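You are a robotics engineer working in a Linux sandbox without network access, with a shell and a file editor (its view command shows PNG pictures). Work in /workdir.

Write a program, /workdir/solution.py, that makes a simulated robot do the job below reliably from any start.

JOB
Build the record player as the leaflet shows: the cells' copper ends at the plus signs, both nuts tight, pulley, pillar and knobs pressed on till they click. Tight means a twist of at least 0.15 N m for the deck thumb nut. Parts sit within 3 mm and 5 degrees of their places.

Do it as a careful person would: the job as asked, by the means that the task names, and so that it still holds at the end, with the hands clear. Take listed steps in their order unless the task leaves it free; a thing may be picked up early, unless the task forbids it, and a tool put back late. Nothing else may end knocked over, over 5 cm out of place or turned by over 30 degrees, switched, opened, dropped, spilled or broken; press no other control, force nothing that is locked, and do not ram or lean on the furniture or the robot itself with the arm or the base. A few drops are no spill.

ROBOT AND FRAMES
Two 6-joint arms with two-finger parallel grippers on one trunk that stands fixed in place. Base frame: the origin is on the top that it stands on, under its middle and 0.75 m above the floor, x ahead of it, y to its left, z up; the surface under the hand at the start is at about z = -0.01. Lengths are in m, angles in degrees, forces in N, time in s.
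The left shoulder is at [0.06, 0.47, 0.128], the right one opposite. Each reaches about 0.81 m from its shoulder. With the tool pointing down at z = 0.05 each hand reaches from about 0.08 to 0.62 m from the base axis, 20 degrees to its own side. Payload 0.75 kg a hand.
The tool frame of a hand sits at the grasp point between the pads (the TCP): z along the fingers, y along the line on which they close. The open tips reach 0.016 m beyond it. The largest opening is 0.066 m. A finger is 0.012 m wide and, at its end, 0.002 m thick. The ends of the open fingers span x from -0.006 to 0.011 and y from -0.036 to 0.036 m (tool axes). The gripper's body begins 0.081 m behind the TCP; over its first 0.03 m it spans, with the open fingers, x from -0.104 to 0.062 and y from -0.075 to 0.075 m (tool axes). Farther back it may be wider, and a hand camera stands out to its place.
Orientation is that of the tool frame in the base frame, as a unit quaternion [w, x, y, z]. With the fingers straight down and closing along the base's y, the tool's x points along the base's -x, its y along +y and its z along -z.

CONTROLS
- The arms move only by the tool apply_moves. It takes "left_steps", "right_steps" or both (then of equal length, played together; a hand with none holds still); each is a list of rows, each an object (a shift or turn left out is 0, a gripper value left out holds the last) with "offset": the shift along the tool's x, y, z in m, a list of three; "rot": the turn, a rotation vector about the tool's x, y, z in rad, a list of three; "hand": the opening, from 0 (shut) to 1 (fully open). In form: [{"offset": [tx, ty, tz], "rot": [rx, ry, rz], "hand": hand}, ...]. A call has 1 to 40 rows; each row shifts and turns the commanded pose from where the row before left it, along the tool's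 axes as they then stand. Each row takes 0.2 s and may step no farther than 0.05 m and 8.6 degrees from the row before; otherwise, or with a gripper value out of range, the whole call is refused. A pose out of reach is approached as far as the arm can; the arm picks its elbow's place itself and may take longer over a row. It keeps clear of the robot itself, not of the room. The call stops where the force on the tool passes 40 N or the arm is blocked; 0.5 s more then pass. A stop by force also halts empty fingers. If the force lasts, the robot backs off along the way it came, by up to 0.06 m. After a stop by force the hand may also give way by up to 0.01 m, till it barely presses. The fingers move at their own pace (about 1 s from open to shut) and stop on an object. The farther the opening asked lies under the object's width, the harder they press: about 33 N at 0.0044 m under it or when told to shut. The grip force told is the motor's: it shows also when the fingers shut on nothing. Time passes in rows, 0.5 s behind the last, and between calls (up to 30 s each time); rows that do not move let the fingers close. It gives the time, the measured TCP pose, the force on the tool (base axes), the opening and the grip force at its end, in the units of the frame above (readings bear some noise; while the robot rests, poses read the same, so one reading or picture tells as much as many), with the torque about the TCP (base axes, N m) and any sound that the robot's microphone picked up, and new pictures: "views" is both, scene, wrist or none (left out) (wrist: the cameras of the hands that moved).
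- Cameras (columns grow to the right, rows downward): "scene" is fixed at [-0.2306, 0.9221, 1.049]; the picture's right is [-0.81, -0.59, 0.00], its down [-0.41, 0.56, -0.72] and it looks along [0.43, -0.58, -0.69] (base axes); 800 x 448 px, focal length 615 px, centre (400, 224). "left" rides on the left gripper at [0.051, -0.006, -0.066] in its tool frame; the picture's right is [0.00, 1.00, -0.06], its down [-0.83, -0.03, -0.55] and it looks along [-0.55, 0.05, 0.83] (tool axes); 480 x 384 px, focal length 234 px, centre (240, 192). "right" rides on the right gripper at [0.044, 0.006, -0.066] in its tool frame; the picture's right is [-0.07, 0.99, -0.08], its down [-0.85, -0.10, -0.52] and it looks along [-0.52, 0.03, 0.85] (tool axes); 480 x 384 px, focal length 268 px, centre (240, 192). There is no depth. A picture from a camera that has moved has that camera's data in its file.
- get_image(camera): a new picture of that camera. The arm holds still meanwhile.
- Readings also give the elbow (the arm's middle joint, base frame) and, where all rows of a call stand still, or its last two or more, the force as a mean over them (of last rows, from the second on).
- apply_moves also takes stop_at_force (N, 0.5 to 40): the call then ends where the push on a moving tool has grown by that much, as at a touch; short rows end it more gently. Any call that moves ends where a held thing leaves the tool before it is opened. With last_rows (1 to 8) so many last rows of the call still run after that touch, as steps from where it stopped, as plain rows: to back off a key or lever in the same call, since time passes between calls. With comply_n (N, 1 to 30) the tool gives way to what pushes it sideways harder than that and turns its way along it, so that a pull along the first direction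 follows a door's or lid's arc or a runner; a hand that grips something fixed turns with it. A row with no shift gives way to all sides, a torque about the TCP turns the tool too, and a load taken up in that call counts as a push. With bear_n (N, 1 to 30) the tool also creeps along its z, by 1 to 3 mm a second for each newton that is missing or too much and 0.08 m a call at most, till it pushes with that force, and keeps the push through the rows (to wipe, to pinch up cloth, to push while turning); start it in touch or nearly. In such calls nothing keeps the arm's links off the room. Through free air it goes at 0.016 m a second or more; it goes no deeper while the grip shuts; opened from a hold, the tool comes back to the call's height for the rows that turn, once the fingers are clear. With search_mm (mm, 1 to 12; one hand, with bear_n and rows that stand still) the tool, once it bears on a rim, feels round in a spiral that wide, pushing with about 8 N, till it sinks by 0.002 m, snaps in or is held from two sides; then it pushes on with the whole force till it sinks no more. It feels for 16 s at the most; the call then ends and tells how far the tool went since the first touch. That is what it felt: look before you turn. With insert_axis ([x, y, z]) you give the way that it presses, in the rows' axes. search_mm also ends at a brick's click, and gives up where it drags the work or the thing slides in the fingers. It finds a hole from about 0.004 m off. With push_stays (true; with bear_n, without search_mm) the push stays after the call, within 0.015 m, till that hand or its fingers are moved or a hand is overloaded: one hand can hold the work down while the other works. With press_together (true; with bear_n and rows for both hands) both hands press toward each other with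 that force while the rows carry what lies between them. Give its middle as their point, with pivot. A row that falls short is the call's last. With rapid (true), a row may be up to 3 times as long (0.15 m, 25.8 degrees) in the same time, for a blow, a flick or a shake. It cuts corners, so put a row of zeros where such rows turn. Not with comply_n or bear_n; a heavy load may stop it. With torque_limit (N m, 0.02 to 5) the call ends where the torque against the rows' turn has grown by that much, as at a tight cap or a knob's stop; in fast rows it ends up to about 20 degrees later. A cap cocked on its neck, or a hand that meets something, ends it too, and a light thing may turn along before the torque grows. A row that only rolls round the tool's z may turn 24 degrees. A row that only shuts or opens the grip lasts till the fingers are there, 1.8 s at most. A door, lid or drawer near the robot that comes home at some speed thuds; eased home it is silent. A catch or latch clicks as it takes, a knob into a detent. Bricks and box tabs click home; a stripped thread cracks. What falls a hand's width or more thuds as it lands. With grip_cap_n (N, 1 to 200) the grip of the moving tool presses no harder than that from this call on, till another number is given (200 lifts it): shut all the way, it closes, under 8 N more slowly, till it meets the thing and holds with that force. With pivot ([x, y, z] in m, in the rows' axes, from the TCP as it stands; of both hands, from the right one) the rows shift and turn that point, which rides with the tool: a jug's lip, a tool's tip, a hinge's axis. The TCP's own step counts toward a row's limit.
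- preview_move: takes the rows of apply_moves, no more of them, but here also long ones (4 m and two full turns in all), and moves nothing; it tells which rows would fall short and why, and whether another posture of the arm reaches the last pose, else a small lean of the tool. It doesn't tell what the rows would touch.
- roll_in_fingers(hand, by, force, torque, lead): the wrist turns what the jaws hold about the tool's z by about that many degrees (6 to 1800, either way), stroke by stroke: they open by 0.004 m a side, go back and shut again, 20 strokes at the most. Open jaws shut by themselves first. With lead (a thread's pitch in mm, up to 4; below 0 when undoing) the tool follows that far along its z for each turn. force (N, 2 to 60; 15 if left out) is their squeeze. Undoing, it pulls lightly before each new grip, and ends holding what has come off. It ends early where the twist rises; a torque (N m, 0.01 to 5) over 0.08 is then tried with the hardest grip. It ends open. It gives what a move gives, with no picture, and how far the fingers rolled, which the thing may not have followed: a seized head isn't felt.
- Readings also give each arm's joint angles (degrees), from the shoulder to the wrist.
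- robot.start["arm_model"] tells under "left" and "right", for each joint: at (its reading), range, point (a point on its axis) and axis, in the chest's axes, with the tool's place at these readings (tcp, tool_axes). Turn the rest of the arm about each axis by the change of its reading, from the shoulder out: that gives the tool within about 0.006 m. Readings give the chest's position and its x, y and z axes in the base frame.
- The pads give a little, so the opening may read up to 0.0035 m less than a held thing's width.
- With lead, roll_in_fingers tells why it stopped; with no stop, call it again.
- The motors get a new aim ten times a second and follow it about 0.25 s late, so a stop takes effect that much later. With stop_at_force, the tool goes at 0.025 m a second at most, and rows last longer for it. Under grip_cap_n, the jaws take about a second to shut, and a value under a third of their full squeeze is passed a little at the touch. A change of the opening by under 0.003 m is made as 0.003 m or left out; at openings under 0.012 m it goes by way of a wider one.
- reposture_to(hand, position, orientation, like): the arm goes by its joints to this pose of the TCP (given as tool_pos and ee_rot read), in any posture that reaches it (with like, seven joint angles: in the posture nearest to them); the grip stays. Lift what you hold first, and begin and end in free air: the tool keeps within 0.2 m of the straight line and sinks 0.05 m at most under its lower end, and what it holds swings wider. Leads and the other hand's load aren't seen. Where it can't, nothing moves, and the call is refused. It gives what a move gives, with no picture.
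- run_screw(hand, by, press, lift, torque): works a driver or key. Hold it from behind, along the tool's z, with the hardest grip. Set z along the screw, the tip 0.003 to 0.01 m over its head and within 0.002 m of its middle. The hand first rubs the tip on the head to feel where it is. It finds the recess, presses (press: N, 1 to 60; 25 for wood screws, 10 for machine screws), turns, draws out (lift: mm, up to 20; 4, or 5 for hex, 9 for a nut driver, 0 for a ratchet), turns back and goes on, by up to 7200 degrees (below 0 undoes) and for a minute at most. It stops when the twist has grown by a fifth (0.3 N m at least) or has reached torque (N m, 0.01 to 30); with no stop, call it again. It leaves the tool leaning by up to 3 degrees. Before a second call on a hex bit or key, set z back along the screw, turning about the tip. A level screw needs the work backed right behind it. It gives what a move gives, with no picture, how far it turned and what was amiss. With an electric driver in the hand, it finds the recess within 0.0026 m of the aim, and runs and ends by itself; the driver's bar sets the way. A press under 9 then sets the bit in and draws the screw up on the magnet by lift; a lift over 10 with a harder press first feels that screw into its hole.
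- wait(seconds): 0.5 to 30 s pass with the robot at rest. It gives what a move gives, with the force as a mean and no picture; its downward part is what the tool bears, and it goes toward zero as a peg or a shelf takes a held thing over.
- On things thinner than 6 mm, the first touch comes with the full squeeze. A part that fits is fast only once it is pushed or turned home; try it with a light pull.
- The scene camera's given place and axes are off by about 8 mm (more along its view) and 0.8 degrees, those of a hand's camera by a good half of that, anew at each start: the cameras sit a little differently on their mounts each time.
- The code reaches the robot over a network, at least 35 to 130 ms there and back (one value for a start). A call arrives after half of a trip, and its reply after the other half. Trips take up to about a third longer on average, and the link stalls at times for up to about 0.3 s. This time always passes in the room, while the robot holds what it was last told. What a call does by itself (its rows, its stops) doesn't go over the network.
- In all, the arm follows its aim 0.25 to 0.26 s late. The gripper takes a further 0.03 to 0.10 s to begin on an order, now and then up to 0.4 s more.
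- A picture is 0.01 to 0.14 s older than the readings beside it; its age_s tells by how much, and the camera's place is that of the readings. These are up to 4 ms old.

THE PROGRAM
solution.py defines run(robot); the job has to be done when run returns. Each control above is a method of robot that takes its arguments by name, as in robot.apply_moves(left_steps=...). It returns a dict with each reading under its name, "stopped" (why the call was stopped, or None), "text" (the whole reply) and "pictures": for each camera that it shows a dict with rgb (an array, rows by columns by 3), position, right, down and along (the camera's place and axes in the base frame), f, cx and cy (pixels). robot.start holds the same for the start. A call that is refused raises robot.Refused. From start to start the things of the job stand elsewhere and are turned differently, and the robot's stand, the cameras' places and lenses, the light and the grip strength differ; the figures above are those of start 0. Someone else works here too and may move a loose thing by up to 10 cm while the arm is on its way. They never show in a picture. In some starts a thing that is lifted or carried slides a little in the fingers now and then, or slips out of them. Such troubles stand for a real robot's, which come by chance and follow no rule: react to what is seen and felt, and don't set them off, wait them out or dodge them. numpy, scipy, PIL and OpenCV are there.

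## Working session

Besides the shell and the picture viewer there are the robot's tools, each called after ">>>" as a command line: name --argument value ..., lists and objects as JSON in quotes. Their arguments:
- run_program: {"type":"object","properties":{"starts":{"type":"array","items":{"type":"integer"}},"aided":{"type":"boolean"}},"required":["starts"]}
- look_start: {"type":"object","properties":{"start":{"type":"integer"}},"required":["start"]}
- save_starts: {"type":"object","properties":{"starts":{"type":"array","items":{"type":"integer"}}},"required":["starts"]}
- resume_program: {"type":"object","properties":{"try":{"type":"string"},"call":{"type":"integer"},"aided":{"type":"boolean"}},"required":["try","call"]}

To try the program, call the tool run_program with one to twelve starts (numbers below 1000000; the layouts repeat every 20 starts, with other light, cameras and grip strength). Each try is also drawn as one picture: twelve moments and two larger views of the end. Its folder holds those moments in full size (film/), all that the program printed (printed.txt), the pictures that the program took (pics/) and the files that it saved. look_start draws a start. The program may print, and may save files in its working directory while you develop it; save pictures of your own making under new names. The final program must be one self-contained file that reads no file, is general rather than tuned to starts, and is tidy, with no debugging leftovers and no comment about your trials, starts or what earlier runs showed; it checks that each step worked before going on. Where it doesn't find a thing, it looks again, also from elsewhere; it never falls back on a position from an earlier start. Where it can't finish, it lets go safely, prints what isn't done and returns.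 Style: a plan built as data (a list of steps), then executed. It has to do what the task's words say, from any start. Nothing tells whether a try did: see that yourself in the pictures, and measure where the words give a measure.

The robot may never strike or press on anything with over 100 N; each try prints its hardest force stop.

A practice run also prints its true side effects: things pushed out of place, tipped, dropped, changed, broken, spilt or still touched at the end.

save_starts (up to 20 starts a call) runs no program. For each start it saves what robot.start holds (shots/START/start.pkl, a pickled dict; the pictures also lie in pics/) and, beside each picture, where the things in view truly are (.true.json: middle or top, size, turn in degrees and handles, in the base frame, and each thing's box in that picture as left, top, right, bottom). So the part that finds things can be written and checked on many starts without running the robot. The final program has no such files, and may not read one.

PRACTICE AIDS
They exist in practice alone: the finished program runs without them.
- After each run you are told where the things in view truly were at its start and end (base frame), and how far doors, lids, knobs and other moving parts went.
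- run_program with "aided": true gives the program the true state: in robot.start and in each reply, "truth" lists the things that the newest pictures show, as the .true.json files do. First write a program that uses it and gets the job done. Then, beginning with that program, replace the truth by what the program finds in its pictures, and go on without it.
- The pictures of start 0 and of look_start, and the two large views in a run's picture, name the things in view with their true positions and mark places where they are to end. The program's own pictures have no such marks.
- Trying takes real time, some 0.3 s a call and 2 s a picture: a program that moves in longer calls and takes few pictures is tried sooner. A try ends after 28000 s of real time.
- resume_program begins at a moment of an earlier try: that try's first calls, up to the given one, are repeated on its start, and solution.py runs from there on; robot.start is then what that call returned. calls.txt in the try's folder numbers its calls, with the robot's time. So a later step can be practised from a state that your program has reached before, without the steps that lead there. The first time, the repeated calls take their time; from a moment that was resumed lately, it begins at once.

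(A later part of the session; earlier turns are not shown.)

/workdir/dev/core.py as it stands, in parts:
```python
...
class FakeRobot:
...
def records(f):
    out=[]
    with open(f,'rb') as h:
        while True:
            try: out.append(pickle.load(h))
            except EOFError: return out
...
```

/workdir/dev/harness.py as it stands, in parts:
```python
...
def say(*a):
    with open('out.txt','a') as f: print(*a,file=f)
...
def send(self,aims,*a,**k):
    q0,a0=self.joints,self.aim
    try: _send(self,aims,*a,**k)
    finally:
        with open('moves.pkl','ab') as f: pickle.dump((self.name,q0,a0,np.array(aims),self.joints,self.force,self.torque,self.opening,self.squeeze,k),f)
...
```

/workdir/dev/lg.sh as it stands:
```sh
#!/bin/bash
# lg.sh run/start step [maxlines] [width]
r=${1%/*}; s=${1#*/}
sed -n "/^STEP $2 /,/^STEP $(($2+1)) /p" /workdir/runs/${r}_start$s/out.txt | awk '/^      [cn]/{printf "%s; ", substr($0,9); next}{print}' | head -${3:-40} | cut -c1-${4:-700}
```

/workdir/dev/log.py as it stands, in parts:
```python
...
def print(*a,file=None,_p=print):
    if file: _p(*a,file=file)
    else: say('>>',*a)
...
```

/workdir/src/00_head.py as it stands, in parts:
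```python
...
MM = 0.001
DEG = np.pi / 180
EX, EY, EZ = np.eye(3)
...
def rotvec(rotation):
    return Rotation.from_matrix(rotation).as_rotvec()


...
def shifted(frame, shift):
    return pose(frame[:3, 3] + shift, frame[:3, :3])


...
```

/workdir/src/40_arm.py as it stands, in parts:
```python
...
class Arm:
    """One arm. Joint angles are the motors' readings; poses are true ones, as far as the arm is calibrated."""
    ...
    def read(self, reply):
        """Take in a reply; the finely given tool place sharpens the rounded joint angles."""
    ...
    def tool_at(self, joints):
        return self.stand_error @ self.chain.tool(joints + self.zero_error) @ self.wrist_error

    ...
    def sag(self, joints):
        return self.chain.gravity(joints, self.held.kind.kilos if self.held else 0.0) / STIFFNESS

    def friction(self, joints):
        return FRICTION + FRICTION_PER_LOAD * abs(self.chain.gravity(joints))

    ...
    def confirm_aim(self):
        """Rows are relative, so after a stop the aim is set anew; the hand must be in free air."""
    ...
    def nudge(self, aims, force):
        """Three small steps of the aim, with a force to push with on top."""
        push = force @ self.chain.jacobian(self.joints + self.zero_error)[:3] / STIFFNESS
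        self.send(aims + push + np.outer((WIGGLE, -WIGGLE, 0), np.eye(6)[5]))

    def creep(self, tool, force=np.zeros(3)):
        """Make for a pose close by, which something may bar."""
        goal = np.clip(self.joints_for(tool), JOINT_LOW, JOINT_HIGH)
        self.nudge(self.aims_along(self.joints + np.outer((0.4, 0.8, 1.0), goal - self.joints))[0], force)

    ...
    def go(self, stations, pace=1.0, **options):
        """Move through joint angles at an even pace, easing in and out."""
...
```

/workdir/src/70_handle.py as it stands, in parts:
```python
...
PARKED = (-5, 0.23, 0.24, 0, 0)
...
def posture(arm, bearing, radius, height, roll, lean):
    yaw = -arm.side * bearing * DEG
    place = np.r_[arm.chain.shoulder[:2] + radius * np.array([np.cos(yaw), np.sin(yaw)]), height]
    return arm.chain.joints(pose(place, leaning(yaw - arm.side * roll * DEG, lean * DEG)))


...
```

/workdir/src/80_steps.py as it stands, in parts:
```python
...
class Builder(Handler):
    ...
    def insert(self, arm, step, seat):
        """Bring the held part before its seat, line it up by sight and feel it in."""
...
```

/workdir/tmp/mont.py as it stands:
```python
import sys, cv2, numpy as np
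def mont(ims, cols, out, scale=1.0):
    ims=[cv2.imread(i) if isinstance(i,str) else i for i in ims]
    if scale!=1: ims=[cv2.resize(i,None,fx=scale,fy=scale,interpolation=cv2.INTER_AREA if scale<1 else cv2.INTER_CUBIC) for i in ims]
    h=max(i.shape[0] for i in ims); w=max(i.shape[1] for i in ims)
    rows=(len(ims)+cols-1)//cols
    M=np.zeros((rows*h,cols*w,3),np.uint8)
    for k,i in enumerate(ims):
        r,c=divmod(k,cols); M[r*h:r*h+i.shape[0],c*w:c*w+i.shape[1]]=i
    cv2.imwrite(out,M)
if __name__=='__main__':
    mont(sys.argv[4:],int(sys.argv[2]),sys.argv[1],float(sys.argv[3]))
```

```bash
cd /workdir && for s in 0 5 7 8 10 13 18 19; do echo "== $s"; dev/lg.sh 021/$s 8 200 2000 | grep -v "^    [sfg]\|^STEP 9\|measure\|TEXT stop" | sed 's/.*\(.\{230\}\)$/..\1/' | tail -14; done
```

```text
== 0
[0.6 -0.5 2.1] 0 0; [0.5 -0.2 -0.3] 0 0; [-0.5 0.1 -4.9] 0 -0;   IN pecks 1 at [-0.5 0.1 -4.9] lean 21
..18; [-2.4 2.7 -9.0] +7 20; [-3.3 4.4 -10.0] 36 21; [-3.0 3.7 -10.9] 33 25; [-3.1 3.6 -11.2] 30 21; [-3.0 3.5 -11.6] +7 27; [-3.0 3.5 -11.8] +3 25; [-3.0 3.3 -12.1] +4 29; [-3.0 3.3 -12.0] +3 30;   bore 30.0  went 7.1 left 0.7 F 30
[-2.3 3.0 -11.3] 0 1;     sight deck 0.72 [0.1 0.5 0.2]
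  rise 2.3
  truth pulley [60.7 66.1 62.9] tilt 0 yaw -82.0 case [0.439, 0.078] -92.0
...7 -2.3] 0 2; [-0.5 1.3 -3.0] +7 3; [-1.4 1.9 -3.0] +7 8; [-2.3 3.3 -3.0] +7 8; [-1.8 2.4 -3.0] +7 17; [-2.3 2.9 -3.2] +7 17; [-2.3 3.0 -3.5] +7 22; [-2.3 3.4 -3.4] +7 26; [-2.3 3.1 -3.6] +7 34;   bore 37.0  went 3.6 left 5.2 F 34
  rise 1.1
  truth pulley [59.6 66.1 62.9] tilt 0 yaw -83.0 case [0.439, 0.078] -92.0
  bore 37.0  went 1.5 left 6.9 F 1
  rise 2.1
  truth pulley [60.7 66.1 62.9] tilt 0 yaw -75.0 case [0.439, 0.078] -92.0
[-0.4 0.2 -0.3] 0 0; [0.4 -0.4 -0.5] +7 11; [-0.2 0.7 -1.0] +7 9; [-0.2 0.8 -1.3] +7 15; [-0.3 0.8 -1.4] +7 22; [-0.5 1.0 -1.5] +7 24; [-0.7 1.4 -1.6] +7 27;    TEXT heard: snap
  bore 37.0 click went -0.3 left 7.3 F -2
>> Done: pulley pressed on
== 5
STEP 8 pulley pressed on call 703 t 1195.1 real 1846
  picked right lean 14 off [-0.1 -0.1 0.5] w 11.7/13.5 32N
..0 -1; [-1.2 -0.6 4.7] 0 -0; [-1.6 -1.2 3.6] 0 -0; [-1.0 -2.0 -0.7] 0 -0; [-1.0 -0.9 -0.1] 0 -1; [-0.7 -1.1 -0.8] 0 1; [-0.7 -1.2 -1.0] +5 4; [-0.5 -1.1 -1.0] +2 7; [0.1 -0.9 -0.9] +2 11;   NOT IN pecks 8 at [0.1 -0.9 -0.9] lean 13
.. 2.2 7.0] 0 0; [0.1 1.1 4.6] 0 -1; [0.4 0.1 4.4] 0 -2; [0.0 -0.3 3.1] 0 0; [3.0 3.4 5.5] 0 -2; [0.8 1.6 0.7] 0 -0; [4.4 3.7 2.6] 0 -1; [3.9 3.2 -1.9] +6 2; [4.8 4.4 -1.7] 3 5; [5.0 4.7 -1.7] +2 6; [4.9 4.4 -1.8] +2 8;   NOT IN pec
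..] 0 -0; [-0.4 1.1 -1.5] 0 -0; [1.0 3.1 2.9] 0 0; [5.0 6.7 4.3] 0 -1; [4.7 6.0 -2.4] +6 1; [6.9 7.7 4.7] 3 -1; [6.1 6.8 1.4] +6 1; [7.4 8.2 -2.6] 7 5; [9.9 9.8 0.2] 4 -0; [8.6 8.5 -3.6] +6 -2;   IN pecks 8 at [8.6 8.5 -3.6] lean 14
...8] 0 -2; [16.8 13.9 -1.8] +7 1; [19.1 17.8 -6.0] 4 0; [22.3 19.5 -1.0] 1 -2; [20.3 18.8 -10.7] +7 3; [23.2 20.1 -1.4] 5 -1; [21.8 19.5 -10.1] +7 1; [24.1 21.8 -5.0] 9 3; [22.1 19.4 -13.2] +7 0;   bore 30.0  went 9.6 left -0.5 F 0
[27.6 23.1 1.8] 0 2;    TEXT right hand out of reach, approached as far as the arm can: row 2 (row 2: the arm is stretched; short by 0.004 m and 0.0 degrees)
>> pulley pressed on: out of the right arm's reach; looking again
  picked right lean 22 off [0.3 -0.0 1.0] w 12.2/13.5 32N
..[3.1 2.9 -1.1] +4 6; [3.1 2.8 -1.2] +2 6; [3.0 2.9 -1.3] +2 11; [0.4 0.2 3.8] 0 -0; [-1.0 -1.2 4.3] 0 -1; [-1.3 0.7 0.0] 0 -0; [0.6 1.7 -0.6] 0 2; [2.1 3.6 -1.1] 0 1; [2.5 3.9 -1.0] +5 7;   NOT IN pecks 8 at [2.5 3.9 -1.0] lean 21
..0 3; [1.7 1.1 -1.0] 0 4; [3.4 2.0 -1.7] 0 -0; [2.6 1.4 -2.1] +6 4; [2.8 1.5 -2.0] +3 7; [-0.0 0.4 1.5] 0 -1; [0.0 -0.3 0.2] 0 2; [1.8 -0.0 -0.7] 0 2; [2.3 1.1 -1.0] 0 -0; [2.2 0.8 -4.1] +6 4;   IN pecks 3 at [2.2 0.8 -4.1] lean 21
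[3.0 1.1 -4.1] 0 8; [2.9 1.2 -4.2] +7 12; [2.4 0.7 -4.5] +7 16; [2.0 0.5 -5.0] +7 17;    TEXT heard: snap
[0.3 -0.8 -12.3] +7 19;   bore 30.0 click went 8.2 left 0.3 F 19
[0.6 -0.4 -12.1] 0 4; >> Done: pulley pressed on
== 7
STEP 8 pulley pressed on call 638 t 1211.1 real 1740
  picked right lean 29 off [-0.0 -0.0 -0.9] w 11.3/13.0 33N
[-0.1 -0.2 0.2] 0 -2; [0.9 -0.2 4.2] 0 0; [0.2 0.1 -2.3] 0 2; [-0.1 0.3 -5.0] 0 3;   IN pecks 1 at [-0.1 0.3 -5.0] lean 29
[1.0 0.7 -6.9] 0 5; [0.7 1.1 -6.8] 0 -0; [1.4 1.2 -7.0] +7 8; [1.3 0.9 -7.3] +7 12;    TEXT heard: snap
[1.2 0.4 -8.2] +7 16;   bore 30.0 click went 3.2 left 4.2 F 17
[1.1 0.7 -8.2] 0 4; >> Done: pulley pressed on
== 8
STEP 8 pulley pressed on call 739 t 1287.3 real 2161
  picked right lean 8 off [-0.9 -0.1 -1.1] w 11.9/13.8 33N
[0.3 -0.2 1.0] 0 -1; [0.8 0.4 0.6] 0 1; [0.8 0.4 0.2] 0 2; [1.5 1.1 0.0] 0 -1; [2.4 1.5 0.0] +7 8; [-0.5 0.3 1.6] 0 -1; [-0.3 -0.2 1.0] 0 0; [-0.4 -0.5 -5.8] 0 2;   IN pecks 2 at [-0.4 -0.5 -5.8] lean 8
..-6.7] 0 5; [0.3 -0.0 -6.6] 0 1; [0.6 0.1 -6.8] +7 7; [1.1 -0.1 -6.9] +7 14; [0.8 0.3 -8.9] +7 15; [0.5 -0.1 -8.8] 18 11; [-0.2 -0.7 -8.8] +7 12; [-0.2 -0.7 -9.8] +7 17; [-1.1 -1.2 -13.3] 29 26;   bore 30.0  went 7.5 left -0.5 F 26
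[-0.6 -0.8 -12.8] 0 1;     sight deck 0.74 [0.2 0.0 0.2]
  rise 1.8
  truth pulley [62.2 65.7 62.0] tilt 0 yaw -94.0 case [0.388, -0.033] -74.0
[-0.5 0.3 -2.5] 0 2; [0.3 0.8 -2.5] 0 5; [0.5 1.1 -2.8] +7 12; [-0.2 0.3 -3.3] +7 12; [-0.2 0.3 -3.5] +7 18;    TEXT heard: snap
[-0.3 0.5 -4.3] +7 24;   bore 37.0 click went 4.3 left 4.6 F 24
>> Done: pulley pressed on
== 10
STEP 8 pulley pressed on call 813 t 1286.8 real 2202
  find_again pulley True moved [-59.8 -53.3 0.2] pic 134
  picked right lean 14 off [0.1 0.0 -0.8] w 12.6/13.7 29N
..+7 2; [2.1 0.9 -1.4] 4 4; [2.4 1.1 -1.4] +2 10; [0.4 -0.3 4.1] 0 2; [0.1 -0.2 4.2] 0 -0; [1.0 -0.2 1.2] 0 1; [2.6 2.0 3.6] 0 -1; [1.8 1.3 -1.7] +6 2; [1.9 2.5 -1.5] 3 1; [0.4 1.8 -3.2] +5 -1;   IN pecks 7 at [0.4 1.8 -3.2] lean 14
[0.8 2.1 -3.1] 0 -0; [0.0 1.7 -4.8] +7 2; [-0.3 1.6 -4.7] 4 -2; [0.0 1.3 -5.2] +7 7; [0.1 1.3 -5.2] +7 10; [-0.2 0.8 -5.0] +7 12; [-0.3 0.6 -5.2] +7 14;    TEXT heard: snap
[-1.5 -1.6 -15.1] +7 15;   bore 30.0 click went 11.9 left -2.2 F 15
[-1.2 -0.8 -15.2] 0 1; >> Done: pulley pressed on
== 13
STEP 8 pulley pressed on call 734 t 1282.8 real 1938
  picked right lean 8 off [-0.6 0.0 -0.3] w 11.8/13.8 33N
[-0.4 0.4 1.5] 0 -1; [0.7 0.4 1.0] 0 1; [0.6 0.2 -1.4] 0 1; [0.5 0.1 -4.4] 0 -1;   IN pecks 1 at [0.5 0.1 -4.4] lean 8
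[-0.3 -0.2 -7.6] 0 -1; [-0.2 -0.2 -7.7] 0 -1; [-0.6 -0.2 -7.7] +7 3; [-0.8 -0.4 -7.8] +7 4; [-0.9 -0.3 -7.9] +7 8; [-0.5 0.1 -8.0] +7 15; [-0.8 -0.2 -8.3] +7 16; [-1.5 -1.4 -13.9] +7 18;   bore 30.0  went 9.5 left -1.1 F 18
[-0.4 -0.2 -13.2] 0 3;     sight deck 0.66 [0.2 1.2 -0.7]
  rise 1.5
  truth pulley [61.4 65.4 62.1] tilt 0 yaw -38.0 case [0.388, -0.02] -76.0
  bore 37.0  went 1.5 left 6.4 F 6
  rise 1.5
  truth pulley [61.4 65.4 62.1] tilt 0 yaw -44.0 case [0.388, -0.02] -76.0
..-0.2] 0 -2; [0.3 1.9 -2.7] +7 9; [0.7 2.4 -2.3] 4 4; [0.2 2.9 -3.0] +7 8; [0.3 3.3 -3.2] +7 17; [-0.2 3.2 -3.4] +7 21; [-0.2 3.3 -3.6] +7 25; [-0.2 3.3 -3.8] +7 32; [-0.6 3.0 -3.9] +4 26; [-0.6 3.0 -4.0] +7 31;    TEXT heard: snap
[-0.6 3.1 -4.5] +4 35;   bore 37.0 click went 4.5 left 4.1 F 35
>> Done: pulley pressed on
== 18
STEP 8 pulley pressed on call 595 t 1105.4 real 1485
  picked right lean 8 off [0.2 -0.1 -0.2] w 12.3/13.8 33N
..0 0; [1.8 2.2 0.6] +5 6; [1.6 1.6 -0.4] +3 6; [2.1 2.4 -0.3] 5 3; [2.4 2.9 -0.6] +3 5; [2.5 3.2 -0.5] +3 9; [-1.2 -1.0 2.8] 0 -3; [0.6 0.6 -0.2] 0 -2; [-0.2 0.6 -2.6] 0 1; [0.8 1.0 -3.1] 0 -2;   IN pecks 2 at [0.8 1.0 -3.1] lean 8
[0.3 1.1 -6.8] 0 3; [0.8 2.1 -6.7] 0 7; [0.4 1.8 -6.9] +7 11; [-0.1 1.2 -7.4] +7 14;    TEXT heard: snap
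[-0.2 0.9 -8.7] +7 21;   bore 30.0 click went 5.6 left 4.1 F 21
[-0.2 1.1 -8.5] 0 7; >> Done: pulley pressed on
== 19
STEP 8 pulley pressed on call 813 t 1382.9 real 2174
  picked right lean 21 off [-0.5 -0.1 0.3] w 12.7/13.8 33N
..6; [0.8 5.5 -0.9] +3 5; [0.9 0.1 5.7] 0 0; [0.1 -1.7 4.0] 0 -1; [-0.2 1.1 3.3] 0 -2; [0.7 0.9 -0.9] 0 5; [1.9 2.6 0.1] 0 -2; [2.3 2.0 -1.1] +7 5; [1.9 3.4 -1.1] 4 1; [2.8 4.4 -1.0] +5 10;   NOT IN pecks 8 at [2.8 4.4 -1.0] lean 21
[-0.8 -1.5 0.0] 0 -1; [-0.0 3.2 7.1] 0 -4; [1.9 -0.7 3.4] 0 1; [0.5 -0.3 2.4] 0 0; [-1.9 1.6 0.6] 0 0; [0.4 0.2 -4.6] 0 2;   IN pecks 1 at [0.4 0.2 -4.6] lean 21
..9] 0 2; [0.3 0.9 -7.3] +7 7; [1.0 1.5 -7.4] 4 8; [0.6 0.6 -7.8] +7 11; [0.3 0.7 -8.0] +7 18; [-0.7 -0.2 -10.8] +7 18; [-1.5 -1.7 -10.2] 22 10; [-1.7 -2.0 -10.4] +7 13; [-2.6 -3.8 -15.8] +7 17;   bore 30.0  went 11.2 left -2.9 F 17
[-3.0 -3.8 -15.3] 0 -1;     sight deck 0.73 [0.4 0.8 -0.4]
  rise 1.7
  truth pulley [61.4 64.8 61.8] tilt 0 yaw -103.0 case [0.417, 0.033] -86.0
...4 -0.1] 4 1; [0.8 1.9 -0.5] +7 13; [0.3 1.3 -1.2] +7 15; [0.0 1.2 -1.3] +7 16; [-0.3 1.1 -1.5] +7 19; [-0.2 1.1 -1.6] +7 31; [-0.7 0.9 -1.5] +4 29; [-1.2 1.2 -1.5] +6 27; [-1.3 0.8 -1.6] +7 31;   bore 37.0  went 1.6 left 5.1 F 31
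  rise 1.6
  truth pulley [62.4 64.7 61.8] tilt 0 yaw -104.0 case [0.417, 0.033] -86.0
..1.1 1.7] 0 -4; [1.1 1.1 -0.1] +7 4; [1.3 2.9 0.4] 4 2; [1.5 3.6 -0.3] +7 12; [1.2 3.3 -0.6] +7 15; [0.1 2.8 -1.4] +7 16; [0.2 2.7 -1.5] 22 18; [-0.4 2.8 -1.4] +7 20; [0.0 2.7 -1.6] +7 28; [-0.6 2.8 -1.6] +7 29;    TEXT heard: snap
  bore 37.0 click went 1.1 left 5.5 F 4
>> Done: pulley pressed on
```

```bash
cd /workdir && cat dev/build.sh full.py && cat > body.py <<'E'
def run(robot):
    arm=Arm(robot,'right'); arm.confirm_aim()
    q=np.radians([0,40,42,0,80,0]); arm.go([posture(arm,*PARKED),q],rest=1)
    T=arm.tool_at(q); a0=q-arm.sag(q); d=np.radians([2,2,2,2,2,2])
    def ref(tag):
        arm.send([a0-d*k for k in (1,1,1,.7,.4,.2,.1,0)],rest=2)
        say(tag,(arm.joints-q)/DEG,(arm.tool-T)[:3,3]/MM)
    def exact():
        tool=arm.chain.tool(arm.aim); quaternion=np.roll(Rotation.from_matrix(tool[:3,:3]).as_quat(),1)
        like=np.insert(np.degrees(arm.aim)*np.where((1,0,0,1,0,1),-arm.side,1),2,0)
        r=robot.reposture_to(hand=arm.name,position=tool[:3,3].tolist(),orientation=quaternion.tolist(),like=like.tolist()); arm.read(r); return r
    ref('first'); ref('again'); ref('again')
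    arm.sure_of_aim=False; arm.confirm_aim(); ref('confirmed')
    t=robot.wait(seconds=.5)['t']; r=exact(); say(r['t']-t,r['text'][:300]); ref('exact')
    for name,steps in (('down2,up1',[(0,0,-2.5),(0,0,-5),(0,0,0)]),('out2,in1',[(1.5,0,0),(3,0,0),(0,0,0)]),('in2,out1',[(-1.5,0,0),(-3,0,0),(0,0,0)]),('side',[(0,1.5,0),(0,3,0),(0,0,0)])):
        for k in range(5):
            for s in steps: arm.creep(shifted(T,np.multiply(s,MM)))
        ref(name); exact(); ref('  exact')
    for k in range(3):
        for j in range(4): arm.nudge(arm.aim,-7*EZ)
        arm.creep(T)
    ref('push'); exact(); ref('  exact')
    for k in range(15): arm.nudge(arm.aim,0*EZ)
    ref('wiggles'); exact(); ref('  exact')
    for k in range(8):
        arm.aim=arm.aim+np.radians([.03,0,.03,0,0,0]); exact(); say('tiny',(arm.joints-q)/DEG)
    say(robot.preview_move(right_steps=[{'offset':[0,0,.001]}])['text'])
E
bash dev/build.sh dev/harness.py body.py
```

```text
cd /workdir; python3 - "$@" <<'PY'
import glob,sys
open('solution.py','w').write('\n\n\n'.join(open(f).read().strip('\n') for f in sorted(glob.glob('src/*.py'))+sys.argv[1:])+'\n')
PY
_run=run
def run(robot):
    _run(Tap(robot)); say('END',CTX['n'],'t',CTX['t'],'cpu %d'%time.process_time())
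```

>>> run_program --starts '[0]' --aided true

```text
start 0: the program ran to its end; ended at 172 s after 127 calls; force stops 0; side effects: none; picture: runs/022_start0/film.png
truly, at the start (base frame, m): record player case middle [0.435, 0.076, 0.033], turned -90.0 degrees; turntable motor middle [0.237, -0.114, 0.028], turned -93.0 degrees; small loudspeaker middle [0.2, -0.255, 0.016], turned -124.0 degrees; baby cell middle [0.301, 0.166, 0.014], turned -93.0 degrees; baby cell middle [0.259, 0.093, 0.014], turned 87.0 degrees; deck plate middle [0.397, 0.37, 0.026], turned 167.0 degrees; idler wheel middle [0.316, -0.173, 0.007], turned -93.0 degrees; turntable platter middle [0.448, -0.184, 0.014], turned 166.0 degrees; tone arm middle [0.151, 0.172, -0.001], turned -128.0 degrees; counterweight middle [0.222, 0.283, 0.01], turned 93.0 degrees; deck thumb nut middle [0.404, -0.327, 0.008], turned 165.0 degrees; deck thumb nut middle [0.462, -0.323, 0.008], turned 124.0 degrees; motor pulley middle [0.315, -0.109, 0.008], turned -93.0 degrees; tone arm pillar middle [0.335, -0.225, 0.013], turned -171.0 degrees; push-on control cap middle [0.246, -0.331, 0.01], turned -50.0 degrees; push-on control cap middle [0.342, -0.356, -0.002], turned -175.0 degrees
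truly, at the end (base frame, m): record player case middle [0.435, 0.076, 0.033], turned -90.0 degrees; turntable motor middle [0.237, -0.114, 0.028], turned -93.0 degrees; small loudspeaker middle [0.2, -0.255, 0.016], turned -124.0 degrees; baby cell middle [0.301, 0.166, 0.014], turned -93.0 degrees; baby cell middle [0.259, 0.093, 0.014], turned 87.0 degrees; deck plate middle [0.397, 0.37, 0.026], turned 167.0 degrees; idler wheel middle [0.316, -0.173, 0.007], turned -93.0 degrees; turntable platter middle [0.448, -0.184, 0.014], turned 166.0 degrees; tone arm middle [0.151, 0.172, -0.001], turned -128.0 degrees; counterweight middle [0.222, 0.283, 0.01], turned 93.0 degrees; deck thumb nut middle [0.404, -0.327, 0.008], turned 165.0 degrees; deck thumb nut middle [0.462, -0.323, 0.008], turned 124.0 degrees; motor pulley middle [0.315, -0.109, 0.008], turned -93.0 degrees; tone arm pillar middle [0.335, -0.225, 0.013], turned -171.0 degrees; push-on control cap middle [0.246, -0.331, 0.01], turned -50.0 degrees; push-on control cap middle [0.342, -0.356, -0.002], turned -175.0 degrees
```

```bash
cd /workdir && cat runs/022_start0/out.txt
```

```text
first [-0.34 -0.89 -0.19 -0.01 -0.3  -0.4 ] [ 0.72 -3.57 10.81]
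again [-0.35 -0.99 -0.21  0.02 -0.42 -0.5 ] [ 1.07 -3.63 12.11]
again [-0.24 -0.56 -0.79 -0.01  0.09 -0.2 ] [ 1.2  -2.57 10.73]
confirmed [-0.3  -0.54 -1.09 -0.2   0.18 -0.4 ] [ 1.66 -3.8  12.34]
0.8000000000000007 t: 19.8
left_tool_pos: [0.3361, 0.1052, 0.2205]
left_ee_rot: [-0.008, 0.003, 1.0, 0.009]
left_ft_force: [2.5, -2.7, 1.5]
left_ft_torque: [0.07, 0.06, 0.01]
left_grip_width: 0.066
left_grip_force: 0.0
left_joint angles: [52.8, 21.2, 0.0, 62.4, 0.1, 97.8, 52.4]
left_elbow: [0.1588, 0.3389, 0.3859]
rig
exact [-0.18 -0.52 -1.33 -0.19  0.38 -0.3 ] [ 1.59 -2.52 13.38]
down2,up1 [-0.29 -0.89 -0.31 -0.1  -0.12 -0.3 ] [ 0.39 -3.31 11.31]
  exact [-0.27 -1.02 -0.08 -0.19 -0.27 -0.3 ] [ 0.2  -3.42 11.4 ]
out2,in1 [-0.23 -0.55 -0.78 -0.21  0.3  -0.2 ] [ 0.51 -3.08 10.33]
  exact [-0.22 -0.82 -0.52 -0.21 -0.01 -0.3 ] [ 0.61 -2.99 11.79]
in2,out1 [-0.22 -0.57 -0.69 -0.31  0.29 -0.1 ] [ 0.3  -3.38  9.92]
  exact [-0.31 -0.98 -0.28 -0.2  -0.29 -0.3 ] [ 0.83 -3.9  12.32]
side [-0.18 -0.79 -0.37 -0.29 -0.28 -0.  ] [ 1.17 -2.91 10.91]
  exact [-0.23 -0.65 -0.74 -0.11  0.09 -0.3 ] [ 1.01 -2.78 11.27]
push [-0.19 -0.66 -0.9  -0.4   0.18 -0.3 ] [ 1.07 -3.31 12.33]
  exact [-0.2  -0.71 -0.57 -0.2   0.04 -0.2 ] [ 0.71 -2.8  10.91]
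wiggles [-0.39 -0.59 -0.6   0.    0.3  -0.5 ] [ 0.02 -4.01  9.61]
  exact [-0.29 -0.72 -0.29 -0.1  -0.08 -0.3 ] [ 0.38 -3.31  9.39]
tiny [-0.31 -0.74 -0.26 -0.   -0.09 -0.3 ]
tiny [-0.24 -0.8  -0.12 -0.01 -0.22 -0.2 ]
tiny [-0.23 -0.81 -0.09 -0.01 -0.28 -0.2 ]
tiny [-0.23 -0.81 -0.09 -0.01 -0.28 -0.2 ]
tiny [-0.18 -0.82 -0.08  0.   -0.27 -0.1 ]
tiny [-0.18 -0.82 -0.08  0.   -0.27 -0.1 ]
tiny [-0.12 -0.8  -0.11 -0.01 -0.31  0.  ]
tiny [-0.09 -0.57 -0.27  0.    0.32 -0.  ]
every row is in reach
```

```bash
cd /workdir && cat > dev/t_drift2.py <<'E'
exec(open('/workdir/dev/core.py').read())
for r,h,lo,hi in (('021/0','right',.44,.66),('021/8','left',.27,.45)):
    run,st=r.split('/'); rb=FakeRobot(int(st)%20); a=Arm(rb,h)
    M2=[(i,m) for i,m in enumerate(records(f'/workdir/runs/{run}_start{st}/moves.pkl')) if m[0]==h]
    nn=0
    for i,(n,q0,a0,aims,q,F,T,o,s,k) in M2[int(lo*len(M2)):int(hi*len(M2))]:
        if len(aims)<4: nn+=1; continue
        path=np.vstack([a0,aims]); d=np.diff(path,axis=0); way=np.sign(d[-4:].sum(0))
        true=q-a.sag(q)+way*a.friction(q)
        D=a.chain.tool(aims[-1]); E=a.chain.tool(true)
        print(i,nn,len(aims),'min',np.round(path.min(0)/DEG)[[2,4,5]],'max',np.round(path.max(0)/DEG)[[2,4,5]],'drift',np.round((D-E)[:3,3]/MM,1),np.round(rotvec(D[:3,:3]@E[:3,:3].T)/DEG,1),'%.0f'%s); nn=0
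E
python3 dev/t_drift2.py
```

```text
307 0 24 min [ 80.  73. -53.] max [ 83.  74. 102.] drift [0.2 3.3 9.1] [ 1.4 -0.3 -0. ] 0
308 0 19 min [80. 73. -0.] max [112.  93. 102.] drift [-0.3  0.8 -0.5] [ 0.2 -0.  -0. ] 0
393 0 21 min [80. 66. -0.] max [112.  98.   4.] drift [-4.6  2.  -1.1] [0.1 0.1 0.7] 0
394 0 21 min [  97.   66. -130.] max [106.  79.   2.] drift [-3.2 -0.  -0.6] [0.  0.2 0. ] 0
395 0 14 min [  87.   79. -130.] max [ 97.  91. -47.] drift [-3.7 -0.2 -0.8] [ 0.1 -0.1  0. ] 0
396 0 6 min [ 87.  88. -49.] max [ 90.  91. -47.] drift [-3.2  1.3 -0.6] [0.2 0.2 0.3] 0
401 4 25 min [  87.   37. -105.] max [126.  93. -48.] drift [-2.9 -0.3  0.2] [ 0.1  0.2 -0.1] 33
402 0 6 min [126.  35. -97.] max [127.  37. -93.] drift [-3.2  2.   0.6] [0.7 0.2 0. ] 32
408 5 6 min [126.  33. -99.] max [128.  36. -93.] drift [-3.  -1.2 -0.3] [0.1 0.3 0.1] 0
409 0 11 min [ 103.   36. -102.] max [126.  66. -99.] drift [-2.7 -0.3 -0.2] [-0.3  0.1 -0.1] 0
410 0 31 min [  91.   45. -102.] max [121.  84.  27.] drift [-3.5 -0.5 -0.5] [ 0.  -0.1  0. ] 0
411 0 12 min [78. 45. 26.] max [121.  98.  27.] drift [-3.8 -0.3 -0.3] [-0.4  0.3 -0.2] 0
412 0 5 min [78. 96. 26.] max [80. 98. 26.] drift [-3.3  0.8 -0.2] [ 0.1  0.1 -0. ] 0
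416 3 28 min [  58.   58. -102.] max [ 99. 102.  28.] drift [-4.  -0.1 -2. ] [-0.1  0.4 -0.3] 33
417 0 7 min [ 58.  64. -90.] max [ 62.  67. -86.] drift [-3.7  1.4  0.1] [0.1 0.1 0.1] 32
418 0 4 min [ 62.  63. -91.] max [ 63.  64. -90.] drift [-3.6  0.3 -3.8] [ 0.   0.5 -0.1] 33
433 14 6 min [ 60.  63. -92.] max [ 62.  65. -88.] drift [-0.5 -4.2 -0.8] [ 0.1 -0.  -0.8] 0
434 0 21 min [  56.   59. -100.] max [ 98.  78. -84.] drift [-3.   0.5 -0.2] [0.1 0.  0. ] 0
435 0 21 min [ 89.  51. -85.] max [105.  71.  49.] drift [-3.8  1.3  0.5] [0.2 0.  0. ] 0
436 0 18 min [97. 51. -0.] max [112.  92.  49.] drift [-4.1 -0.2 -0.5] [ 0.5 -0.1  0. ] 0
529 0 13 min [112.  60.  -3.] max [136.  92.  -0.] drift [-7.5  0.4 -0.2] [0.5 0.2 0.2] 0
530 0 21 min [ 128.   60. -139.] max [136.  71.  -3.] drift [-6.8 -0.6 -0.2] [0.3 0.1 0.1] 0
531 0 9 min [ 128.   55. -139.] max [ 140.   71. -105.] drift [-6.1 -0.4 -0.4] [ 0.3 -0.2  0.1] 0
532 0 5 min [ 140.   51. -107.] max [ 141.   55. -105.] drift [-5.   0.3  0.1] [ 0.5 -0.1  0.1] 0
538 5 16 min [  41.   49. -108.] max [143.  81. -10.] drift [-7.8 -0.1 -0.5] [0.  0.1 0.1] 33
539 0 7 min [ 41.  75. -11.] max [ 47.  81. -10.] drift [-7.4 -0.3 -2.1] [-0.1  0.4  0.1] 33
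540 0 5 min [ 46.  75. -10.] max [ 47.  76. -10.] drift [-7.8  0.2  2.1] [0.2 0.2 0.2] 34
178 3 7 min [ 49.  82. -68.] max [ 55.  86. -68.] drift [-3.1 -1.6 -1.4] [-0.   0.  -0.6] 21
179 0 7 min [ 45.  77. -68.] max [ 62.  91. -67.] drift [ 0.6  0.  -0.6] [-0.2  0.1  0.3] 0
180 0 18 min [ 62.  72. -67.] max [67. 77. 49.] drift [ 1.4  1.3 -0.5] [ 0.  -0.1  0. ] 0
181 0 9 min [67. 72. 49.] max [96. 82. 54.] drift [ 1.   1.4 -1.1] [ 0.1 -0.1  0.3] 0
182 0 24 min [  96.   82. -101.] max [98. 82. 54.] drift [ 0.9 -0.4 -1.8] [-0.2 -0.1  0.1] 0
183 0 13 min [  98.   49. -128.] max [ 115.   82. -101.] drift [ 1.3  1.2 -1.2] [ 0.   0.1 -0.1] 0
184 0 5 min [ 115.   46. -128.] max [ 117.   49. -125.] drift [ 1.   0.8 -1.4] [-0.4  0.1  0.2] 0
188 3 49 min [  31.   44. -129.] max [118.  92. 113.] drift [-2.1 -1.9  0.4] [-0.2 -0.1 -0.2] 33
189 0 7 min [ 31.  85. 111.] max [ 41.  92. 113.] drift [2.1 0.9 4.6] [-0.7 -0.5  0.1] 33
190 0 4 min [ 41.  83. 111.] max [ 43.  85. 111.] drift [3.6 1.6 5. ] [-0.9 -0.6  0.1] 33
203 12 6 min [ 42.  80. 110.] max [ 46.  84. 112.] drift [-1.1  0.8 -5.1] [ 0.4  0.1 -0. ] 0
204 0 15 min [ 42.  61. 106.] max [ 99.  84. 125.] drift [ 1.8  1.7 -3.7] [0.  0.2 0.4] 0
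205 0 20 min [52. 70. 56.] max [ 64.  79. 125.] drift [-0.2  2.6 -3.7] [0.3 0.5 0.1] 0
206 0 34 min [21. 79. -0.] max [112. 104.  56.] drift [ 0.   2.4 -2.5] [-0.1 -0.   0.8] 0
345 0 22 min [91. 61. -0.] max [112.  92.  34.] drift [ 6.2  0.8 -3.7] [-0.1 -0.3  0.9] 0
346 0 6 min [95. 58. 34.] max [96. 61. 34.] drift [ 6.6  0.2 -2.1] [-0.2 -0.5  0.8] 0
353 6 15 min [41. 57. -2.] max [95. 91. 34.] drift [ 3.7  4.5 -2.1] [-0.   0.   0.9] 33
354 0 7 min [41. 86. -3.] max [47. 91. -2.] drift [ 4.7  3.7 -1.5] [-0.3 -0.3  0.8] 33
355 0 4 min [47. 85. -3.] max [47. 86. -3.] drift [ 7.8  6.5 -1.3] [-0.2 -0.1  1.3] 33
371 15 6 min [44. 84. -3.] max [48. 88. -3.] drift [ 1.   1.  -1.6] [ 0.1 -0.  -0.1] 0
372 0 5 min [44. 70. -6.] max [66. 88. -3.] drift [ 4.9  3.9 -1.2] [ 0.  -0.3  0.8] 0
373 0 21 min [51. 70. -6.] max [ 66.  85. 107.] drift [ 3.9  3.4 -3.2] [-0.  -0.1  0.9] 0
374 0 6 min [ 39.  85. 106.] max [ 51.  93. 107.] drift [ 5.   5.  -3.8] [0.4 0.  0.7] 0
375 0 6 min [ 39.  88. 106.] max [ 44.  93. 106.] drift [6.3 3.5 0.8] [-0.2 -0.3  1.2] 0
376 0 14 min [  42.   88. -160.] max [ 45.  89. 106.] drift [ 5.5  3.5 -0.6] [-0.1 -0.4  0.9] 0
380 3 17 min [  43.   88. -161.] max [ 46.  89. 160.] drift [ 4.1  3.9 -0.2] [ 0.2 -0.3  0.3] 32
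383 2 16 min [  43.   88. -160.] max [ 46.  88. 160.] drift [4.2 3.7 0. ] [ 0.1 -0.2  1.1] 0
```

```bash
cd /workdir && for s in 13 18; do dev/lg.sh 021/$s 5 200 2000 | grep -v "^    [sg]\|^STEP\|TEXT stops" | sed -n '6,24p'| sed 's/.*\(.\{330\}\)$/..\1/'; done; dev/lg.sh 021/8 6 200 2000 | grep -v "^    [sg]\|^STEP\|TEXT stops\|truth\|>>" | sed -n '14,44p'| sed 's/.*\(.\{230\}\)$/..\1/'
```

```text
[0.8 -0.1 -7.0] 0 6;     sight deck 0.74 [0.2 0.2 -0.3]
  measure nut  0.71 moved [0.4 -0.3 0.6] tilt 0 pic 94
  rise 5.9
  truth nut [122.0 -81.8 63.1] tilt 0 yaw 15.0 case [0.407, -0.019] -79.0
    follow [-0.3 -0.2 -0.0] 0.67 pic 95
    follow [0.8 0.3 -0.0] 0.68 pic 96
roll 160.4 twist 0.17 [-3.8 -2.8 -1.2] w22.9 33N [346.6 -151.2 72.5];     follow [0.0 0.2 -0.0] 0.64 pic 97
roll 160.8 twist 0.09 [-3.7 -3.0 0.0] w23.3 32N [346.7 -150.9 71.5];     follow [0.1 -0.2 -0.0] 0.62 pic 98
roll 161.1 twist 0.12 [-3.3 -3.2 -1.5] w22.9 33N [346.2 -152.2 69.7];     follow [-0.2 0.2 -0.0] 0.61 pic 99
roll 160.8 twist 0.11 [-4.0 -5.2 -1.4] w23.3 32N [346.9 -150.8 69.0];     follow [0.0 -0.3 -0.0] 0.58 pic 100
roll 160.5 twist 0.13 [-6.5 -5.6 -1.2] w23.3 33N [346.7 -151.2 67.8];     follow [-0.0 0.2 -0.1] 0.61 pic 101
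roll 161.1 twist 0.16 [-5.6 -5.6 -3.0] w22.9 33N [347.1 -150.7 68.1];     follow [0.1 -0.0 -0.0] 0.59 pic 102
   TEXT stopped in row 33 (right hand): the held thing left the tool
roll 49.0 twist -0.08 [-0.1 0.7 1.4] w0.0 26N [352.1 -149.8 68.5]; >> first nut tight: stopped in row 33 (right hand): the held thing left the tool; the commanded pose is now the measured one; looking again
  measure deck  0.80 moved [-6.1 -3.6 0.1] tilt 0 pic 104
  measure nut  0.69 moved [-13.7 -1.1 -0.5] tilt 0 pic 106
  rise -0.2
  truth nut [123.2 -81.0 57.0] tilt 0 yaw -170.0 case [0.4, -0.022] -82.0
    follow [-0.2 0.2 0.2] 0.62 pic 107
    follow [0.2 -0.2 0.1] 0.72 pic 91
  picked left lean 4 off [-1.4 0.0 -0.4] w 23.4/24.6 33N
[-0.3 0.3 -1.9] 0 3; [-0.7 1.1 3.9] 0 -4; [-1.7 1.5 -0.2] 0 11; [-0.4 0.3 -4.5] 0 -1; [0.1 0.3 -6.6] 0 1;   IN pecks 1 at [0.1 0.3 -6.6] lean 4
[-0.0 0.4 -6.8] 0 4; [0.1 0.3 -6.8] +2 6; [0.1 0.3 -6.8] +2 8;   bore 7.0  went 0.2 left 9.2 F 8
[0.1 0.3 -6.7] 0 4;     sight deck 0.71 [-0.3 0.3 0.3]
  measure nut  0.80 moved [0.1 0.3 0.0] tilt 0 pic 95
  rise 5.0
  truth nut [121.6 -82.2 61.9] tilt 0 yaw 27.0 case [0.461, -0.015] 103.0
    follow [0.2 -0.5 0.1] 0.60 pic 96
    follow [-0.1 0.1 0.0] 0.64 pic 97
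roll 159.6 twist 0.08 [0.9 0.0 3.5] w23.4 33N [510.6 123.2 69.8];     follow [-0.7 0.4 0.0] 0.59 pic 98
roll 160.1 twist 0.09 [0.4 -1.0 1.4] w23.0 33N [511.0 123.1 66.1];     follow [-0.3 0.0 0.0] 0.55 pic 99
roll 160.0 twist 0.06 [10.3 -7.2 8.5] w23.0 33N [511.1 123.1 67.5];     follow [-0.2 0.2 0.0] 0.60 pic 100
roll 160.1 twist 0.11 [-6.7 4.2 4.3] w23.4 33N [509.1 123.8 67.2];     follow [-0.4 0.1 0.0] 0.55 pic 101
roll 160.1 twist 0.08 [8.4 -6.1 9.7] w23.5 33N [509.3 123.7 65.4];     follow [-0.0 0.1 -0.1] 0.51 pic 102
roll 160.4 twist 0.08 [7.1 -4.3 9.4] w23.0 33N [507.4 124.4 63.8];     follow [-2.3 0.9 -0.0] 0.57 pic 103
   TEXT stopped in row 19 (left hand): the held thing left the tool
roll -46.3 twist -0.01 [-7.6 5.9 -4.1] w0.0 25N [515.0 129.8 67.0]; >> first nut tight: stopped in row 19 (left hand): the held thing left the tool; the commanded pose is now the measured one; looking again
  measure deck  0.73 moved [-7.3 2.6 0.5] tilt 0 pic 105
    follow [0.3 0.1 0.1] 0.59 pic 109
roll 159.4 twist 0.10 [12.2 -12.5 0.1] w23.0 32N [471.3 85.8 71.3];     follow [0.3 0.1 0.0] 0.63 pic 110
roll 159.9 twist 0.09 [0.2 -1.3 -3.2] w23.2 33N [468.7 87.2 68.6];     follow [-1.6 0.6 0.0] 0.64 pic 111
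   TEXT stopped in row 6 (left hand): the torque grew by the amount asked
..10 [3.0 -3.1 3.0] w23.5 33N [468.4 86.7 69.9]; roll -29.6 twist 0.10 [2.9 -2.4 2.3] w23.5 33N [468.3 86.7 69.9]; roll -26.8 twist 0.09 [2.7 -3.3 2.2] w23.5 32N [468.4 86.6 69.9];   tighten 0.04 idle 0.10 after 44 deg x -0.5 w 23.5
    follow [-0.1 0.0 0.0] 0.66 pic 112
roll 159.0 twist 0.10 [2.4 -2.4 0.4] w23.0 33N [469.7 86.8 69.6];     follow [-0.2 0.0 0.0] 0.64 pic 113
roll 159.3 twist 0.08 [3.6 -4.5 -0.6] w23.5 33N [469.7 86.7 68.3];     follow [0.1 0.3 0.0] 0.61 pic 114
roll 159.9 twist 0.08 [-1.8 -1.5 0.1] w23.0 32N [469.5 86.8 67.0];     follow [0.2 0.0 -0.0] 0.61 pic 115
roll 159.9 twist 0.09 [7.0 -7.9 0.8] w23.5 33N [468.6 87.1 65.7];     follow [0.3 0.1 0.0] 0.63 pic 116
roll 159.9 twist 0.11 [3.6 -5.7 -1.3] w23.5 33N [469.1 86.7 64.2];     follow [0.1 -0.1 -0.0] 0.66 pic 117
   TEXT stopped in row 29 (left hand): the held thing left the tool
  measure deck  0.73 moved [-3.7 4.5 0.4] tilt 0 pic 119
  measure nut  0.66 moved [-9.1 6.8 0.9] tilt 0 pic 121
  rise 0.2
    follow [0.1 -0.2 -0.2] 0.65 pic 122
    follow [0.2 0.2 -0.0] 0.59 pic 123
   TEXT stopped in row 22 (left hand): the held thing left the tool
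  measure deck  0.74 moved [-6.5 2.5 -0.2] tilt 0 pic 125
  measure nut  0.55 moved [-13.8 5.7 -0.6] tilt 0 pic 127
  rise -0.5
    follow [0.4 -0.2 0.1] 0.67 pic 128
    follow [-0.2 0.1 -0.0] 0.59 pic 129
   TEXT stopped in row 15 (left hand): the torque grew by the amount asked
roll -73.8 twist 0.03 [0.6 -0.5 -2.0] w6.5 2N [460.2 109.3 65.8]; roll -71.8 twist 0.10 [-5.7 5.9 -3.3] w0.0 26N [460.1 109.4 66.2];   tighten 0.00 idle 0.12 after 2 deg x 15.9 w 0.0
    follow [-2.3 0.4 0.0] 0.60 pic 130
   TEXT stopped in row 21 (left hand): the held thing left the tool
  measure deck  0.72 moved [4.4 -3.2 -0.2] tilt 0 pic 132
  measure nut  0.52 moved [11.7 -6.0 -0.5] tilt 0 pic 134
  rise -0.2
    follow [-0.3 0.6 0.2] 0.75 pic 135
```

```bash
cd /workdir && for f in runs/021_*/out.txt; do awk '/^      n/{s=s" "int($5*100+0.5); next} /tighten/{print s" |",$2,$4,$9,$11; s=""; next} {s=""}' $f; done | awk -F'|' '{split($2,a," "); if (a[1]>0.07) print}'
```

```text
 49 45 43 | 0.32 0.13 1.1 23.0
 -32 36 48 | 0.30 0.12 0.0 22.8
 -15 39 31 33 29 24 23 15 15 16 26 31 38 | 0.26 0.12 0.7 23.0
 -32 25 25 34 33 30 33 21 27 11 18 15 12 22 32 36 38 38 | 0.26 0.12 -0.2 23.4
 34 21 21 23 | 0.10 0.12 0.9 22.9
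 38 49 | 0.32 0.12 0.5 22.9
 -18 35 29 21 27 24 12 16 22 37 41 | 0.27 0.12 -0.2 22.9
 34 42 40 | 0.28 0.13 -0.9 22.7
 -19 27 42 41 | 0.31 0.11 -1.2 23.2
 -8 49 41 | 0.33 0.12 0.2 23.2
 -39 23 20 16 18 34 43 | 0.27 0.12 0.1 23.0
 -26 27 28 24 26 25 18 17 28 37 38 43 | 0.29 0.12 0.7 23.0
 33 43 50 | 0.34 0.13 -0.0 23.2
 -7 14 13 15 9 16 16 16 14 12 19 14 16 13 18 17 15 13 15 | 0.08 0.11 0.5 23.8
 -25 37 42 | 0.28 0.12 0.8 23.2
 36 41 50 | 0.32 0.13 -1.8 22.6
 24 18 21 30 | 0.13 0.12 -0.8 22.9
 41 41 | 0.29 0.12 3.0 22.9
 -15 42 36 | 0.28 0.11 -2.7 22.1
 -27 20 20 11 12 18 24 35 42 | 0.26 0.12 -0.9 21.8
 32 29 25 22 | 0.17 0.10 -0.7 23.5
 23 11 17 19 29 44 | 0.27 0.10 -1.9 23.2
 -24 31 29 18 20 14 18 22 31 33 39 36 | 0.26 0.12 0.5 23.2
```

```bash
cd /workdir && python3 dev/show.py 4 390 021/15:105:nut+ 021/15:110:nut 021/15:110:nut- 021/15:115:nut; for f in runs/021_*/out.txt; do grep "truth" $f | awk '{print $(NF-2),$(NF-1),$NF,$2}' | awk '{k=$1$2$3; if(k!=p) printf "%s%s%s:%s ",$1,$2,$3,$4; p=k}END{print ""}' | sed 's/0\.//g'; done
```

```text
[435,076]-90:speaker [435,077]-90:nut [439,078]-92.0:nut 
[422,003]-86.0:speaker [422,003]-85.0:cell [422,003]-86.0:cell [422,003]-85.0:nut [427,002]-88.0:nut 
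[407,-019]-79.0:speaker [4,-022]-82.0:nut [395,-02]-79.0:nut [392,-02]-78.0:nut [388,-02]-76.0:nut 
[433,-011]-91.0:speaker [433,-011]-90:cell [433,-011]-91.0:nut [433,-01]-90:nut 
[417,-015]-84.0:speaker [417,-016]-84.0:cell [416,-016]-84.0:deck [417,-016]-84.0:nut [416,-015]-83.0:pulley 
[461,-015]103.0:speaker [454,-012]106.0:nut [452,-014]107.0:idler 
[437,02]-96.0:speaker [437,021]-96.0:nut [424,031]-90:nut [419,033]-88.0:nut [417,033]-86.0:nut 
[439,-031]-86.0:speaker [439,-03]-86.0:cell [438,-03]-86.0:deck [434,-027]-84.0:idler 
[43,057]-79.0:speaker [43,061]-79.0:nut 
[406,-044]-83.0:speaker [405,-044]-83.0:cell [405,-043]-83.0:nut [402,-038]-80:nut [395,-035]-77.0:nut [399,-039]-79.0:nut [394,-035]-77.0:nut [388,-033]-74.0:nut 
```

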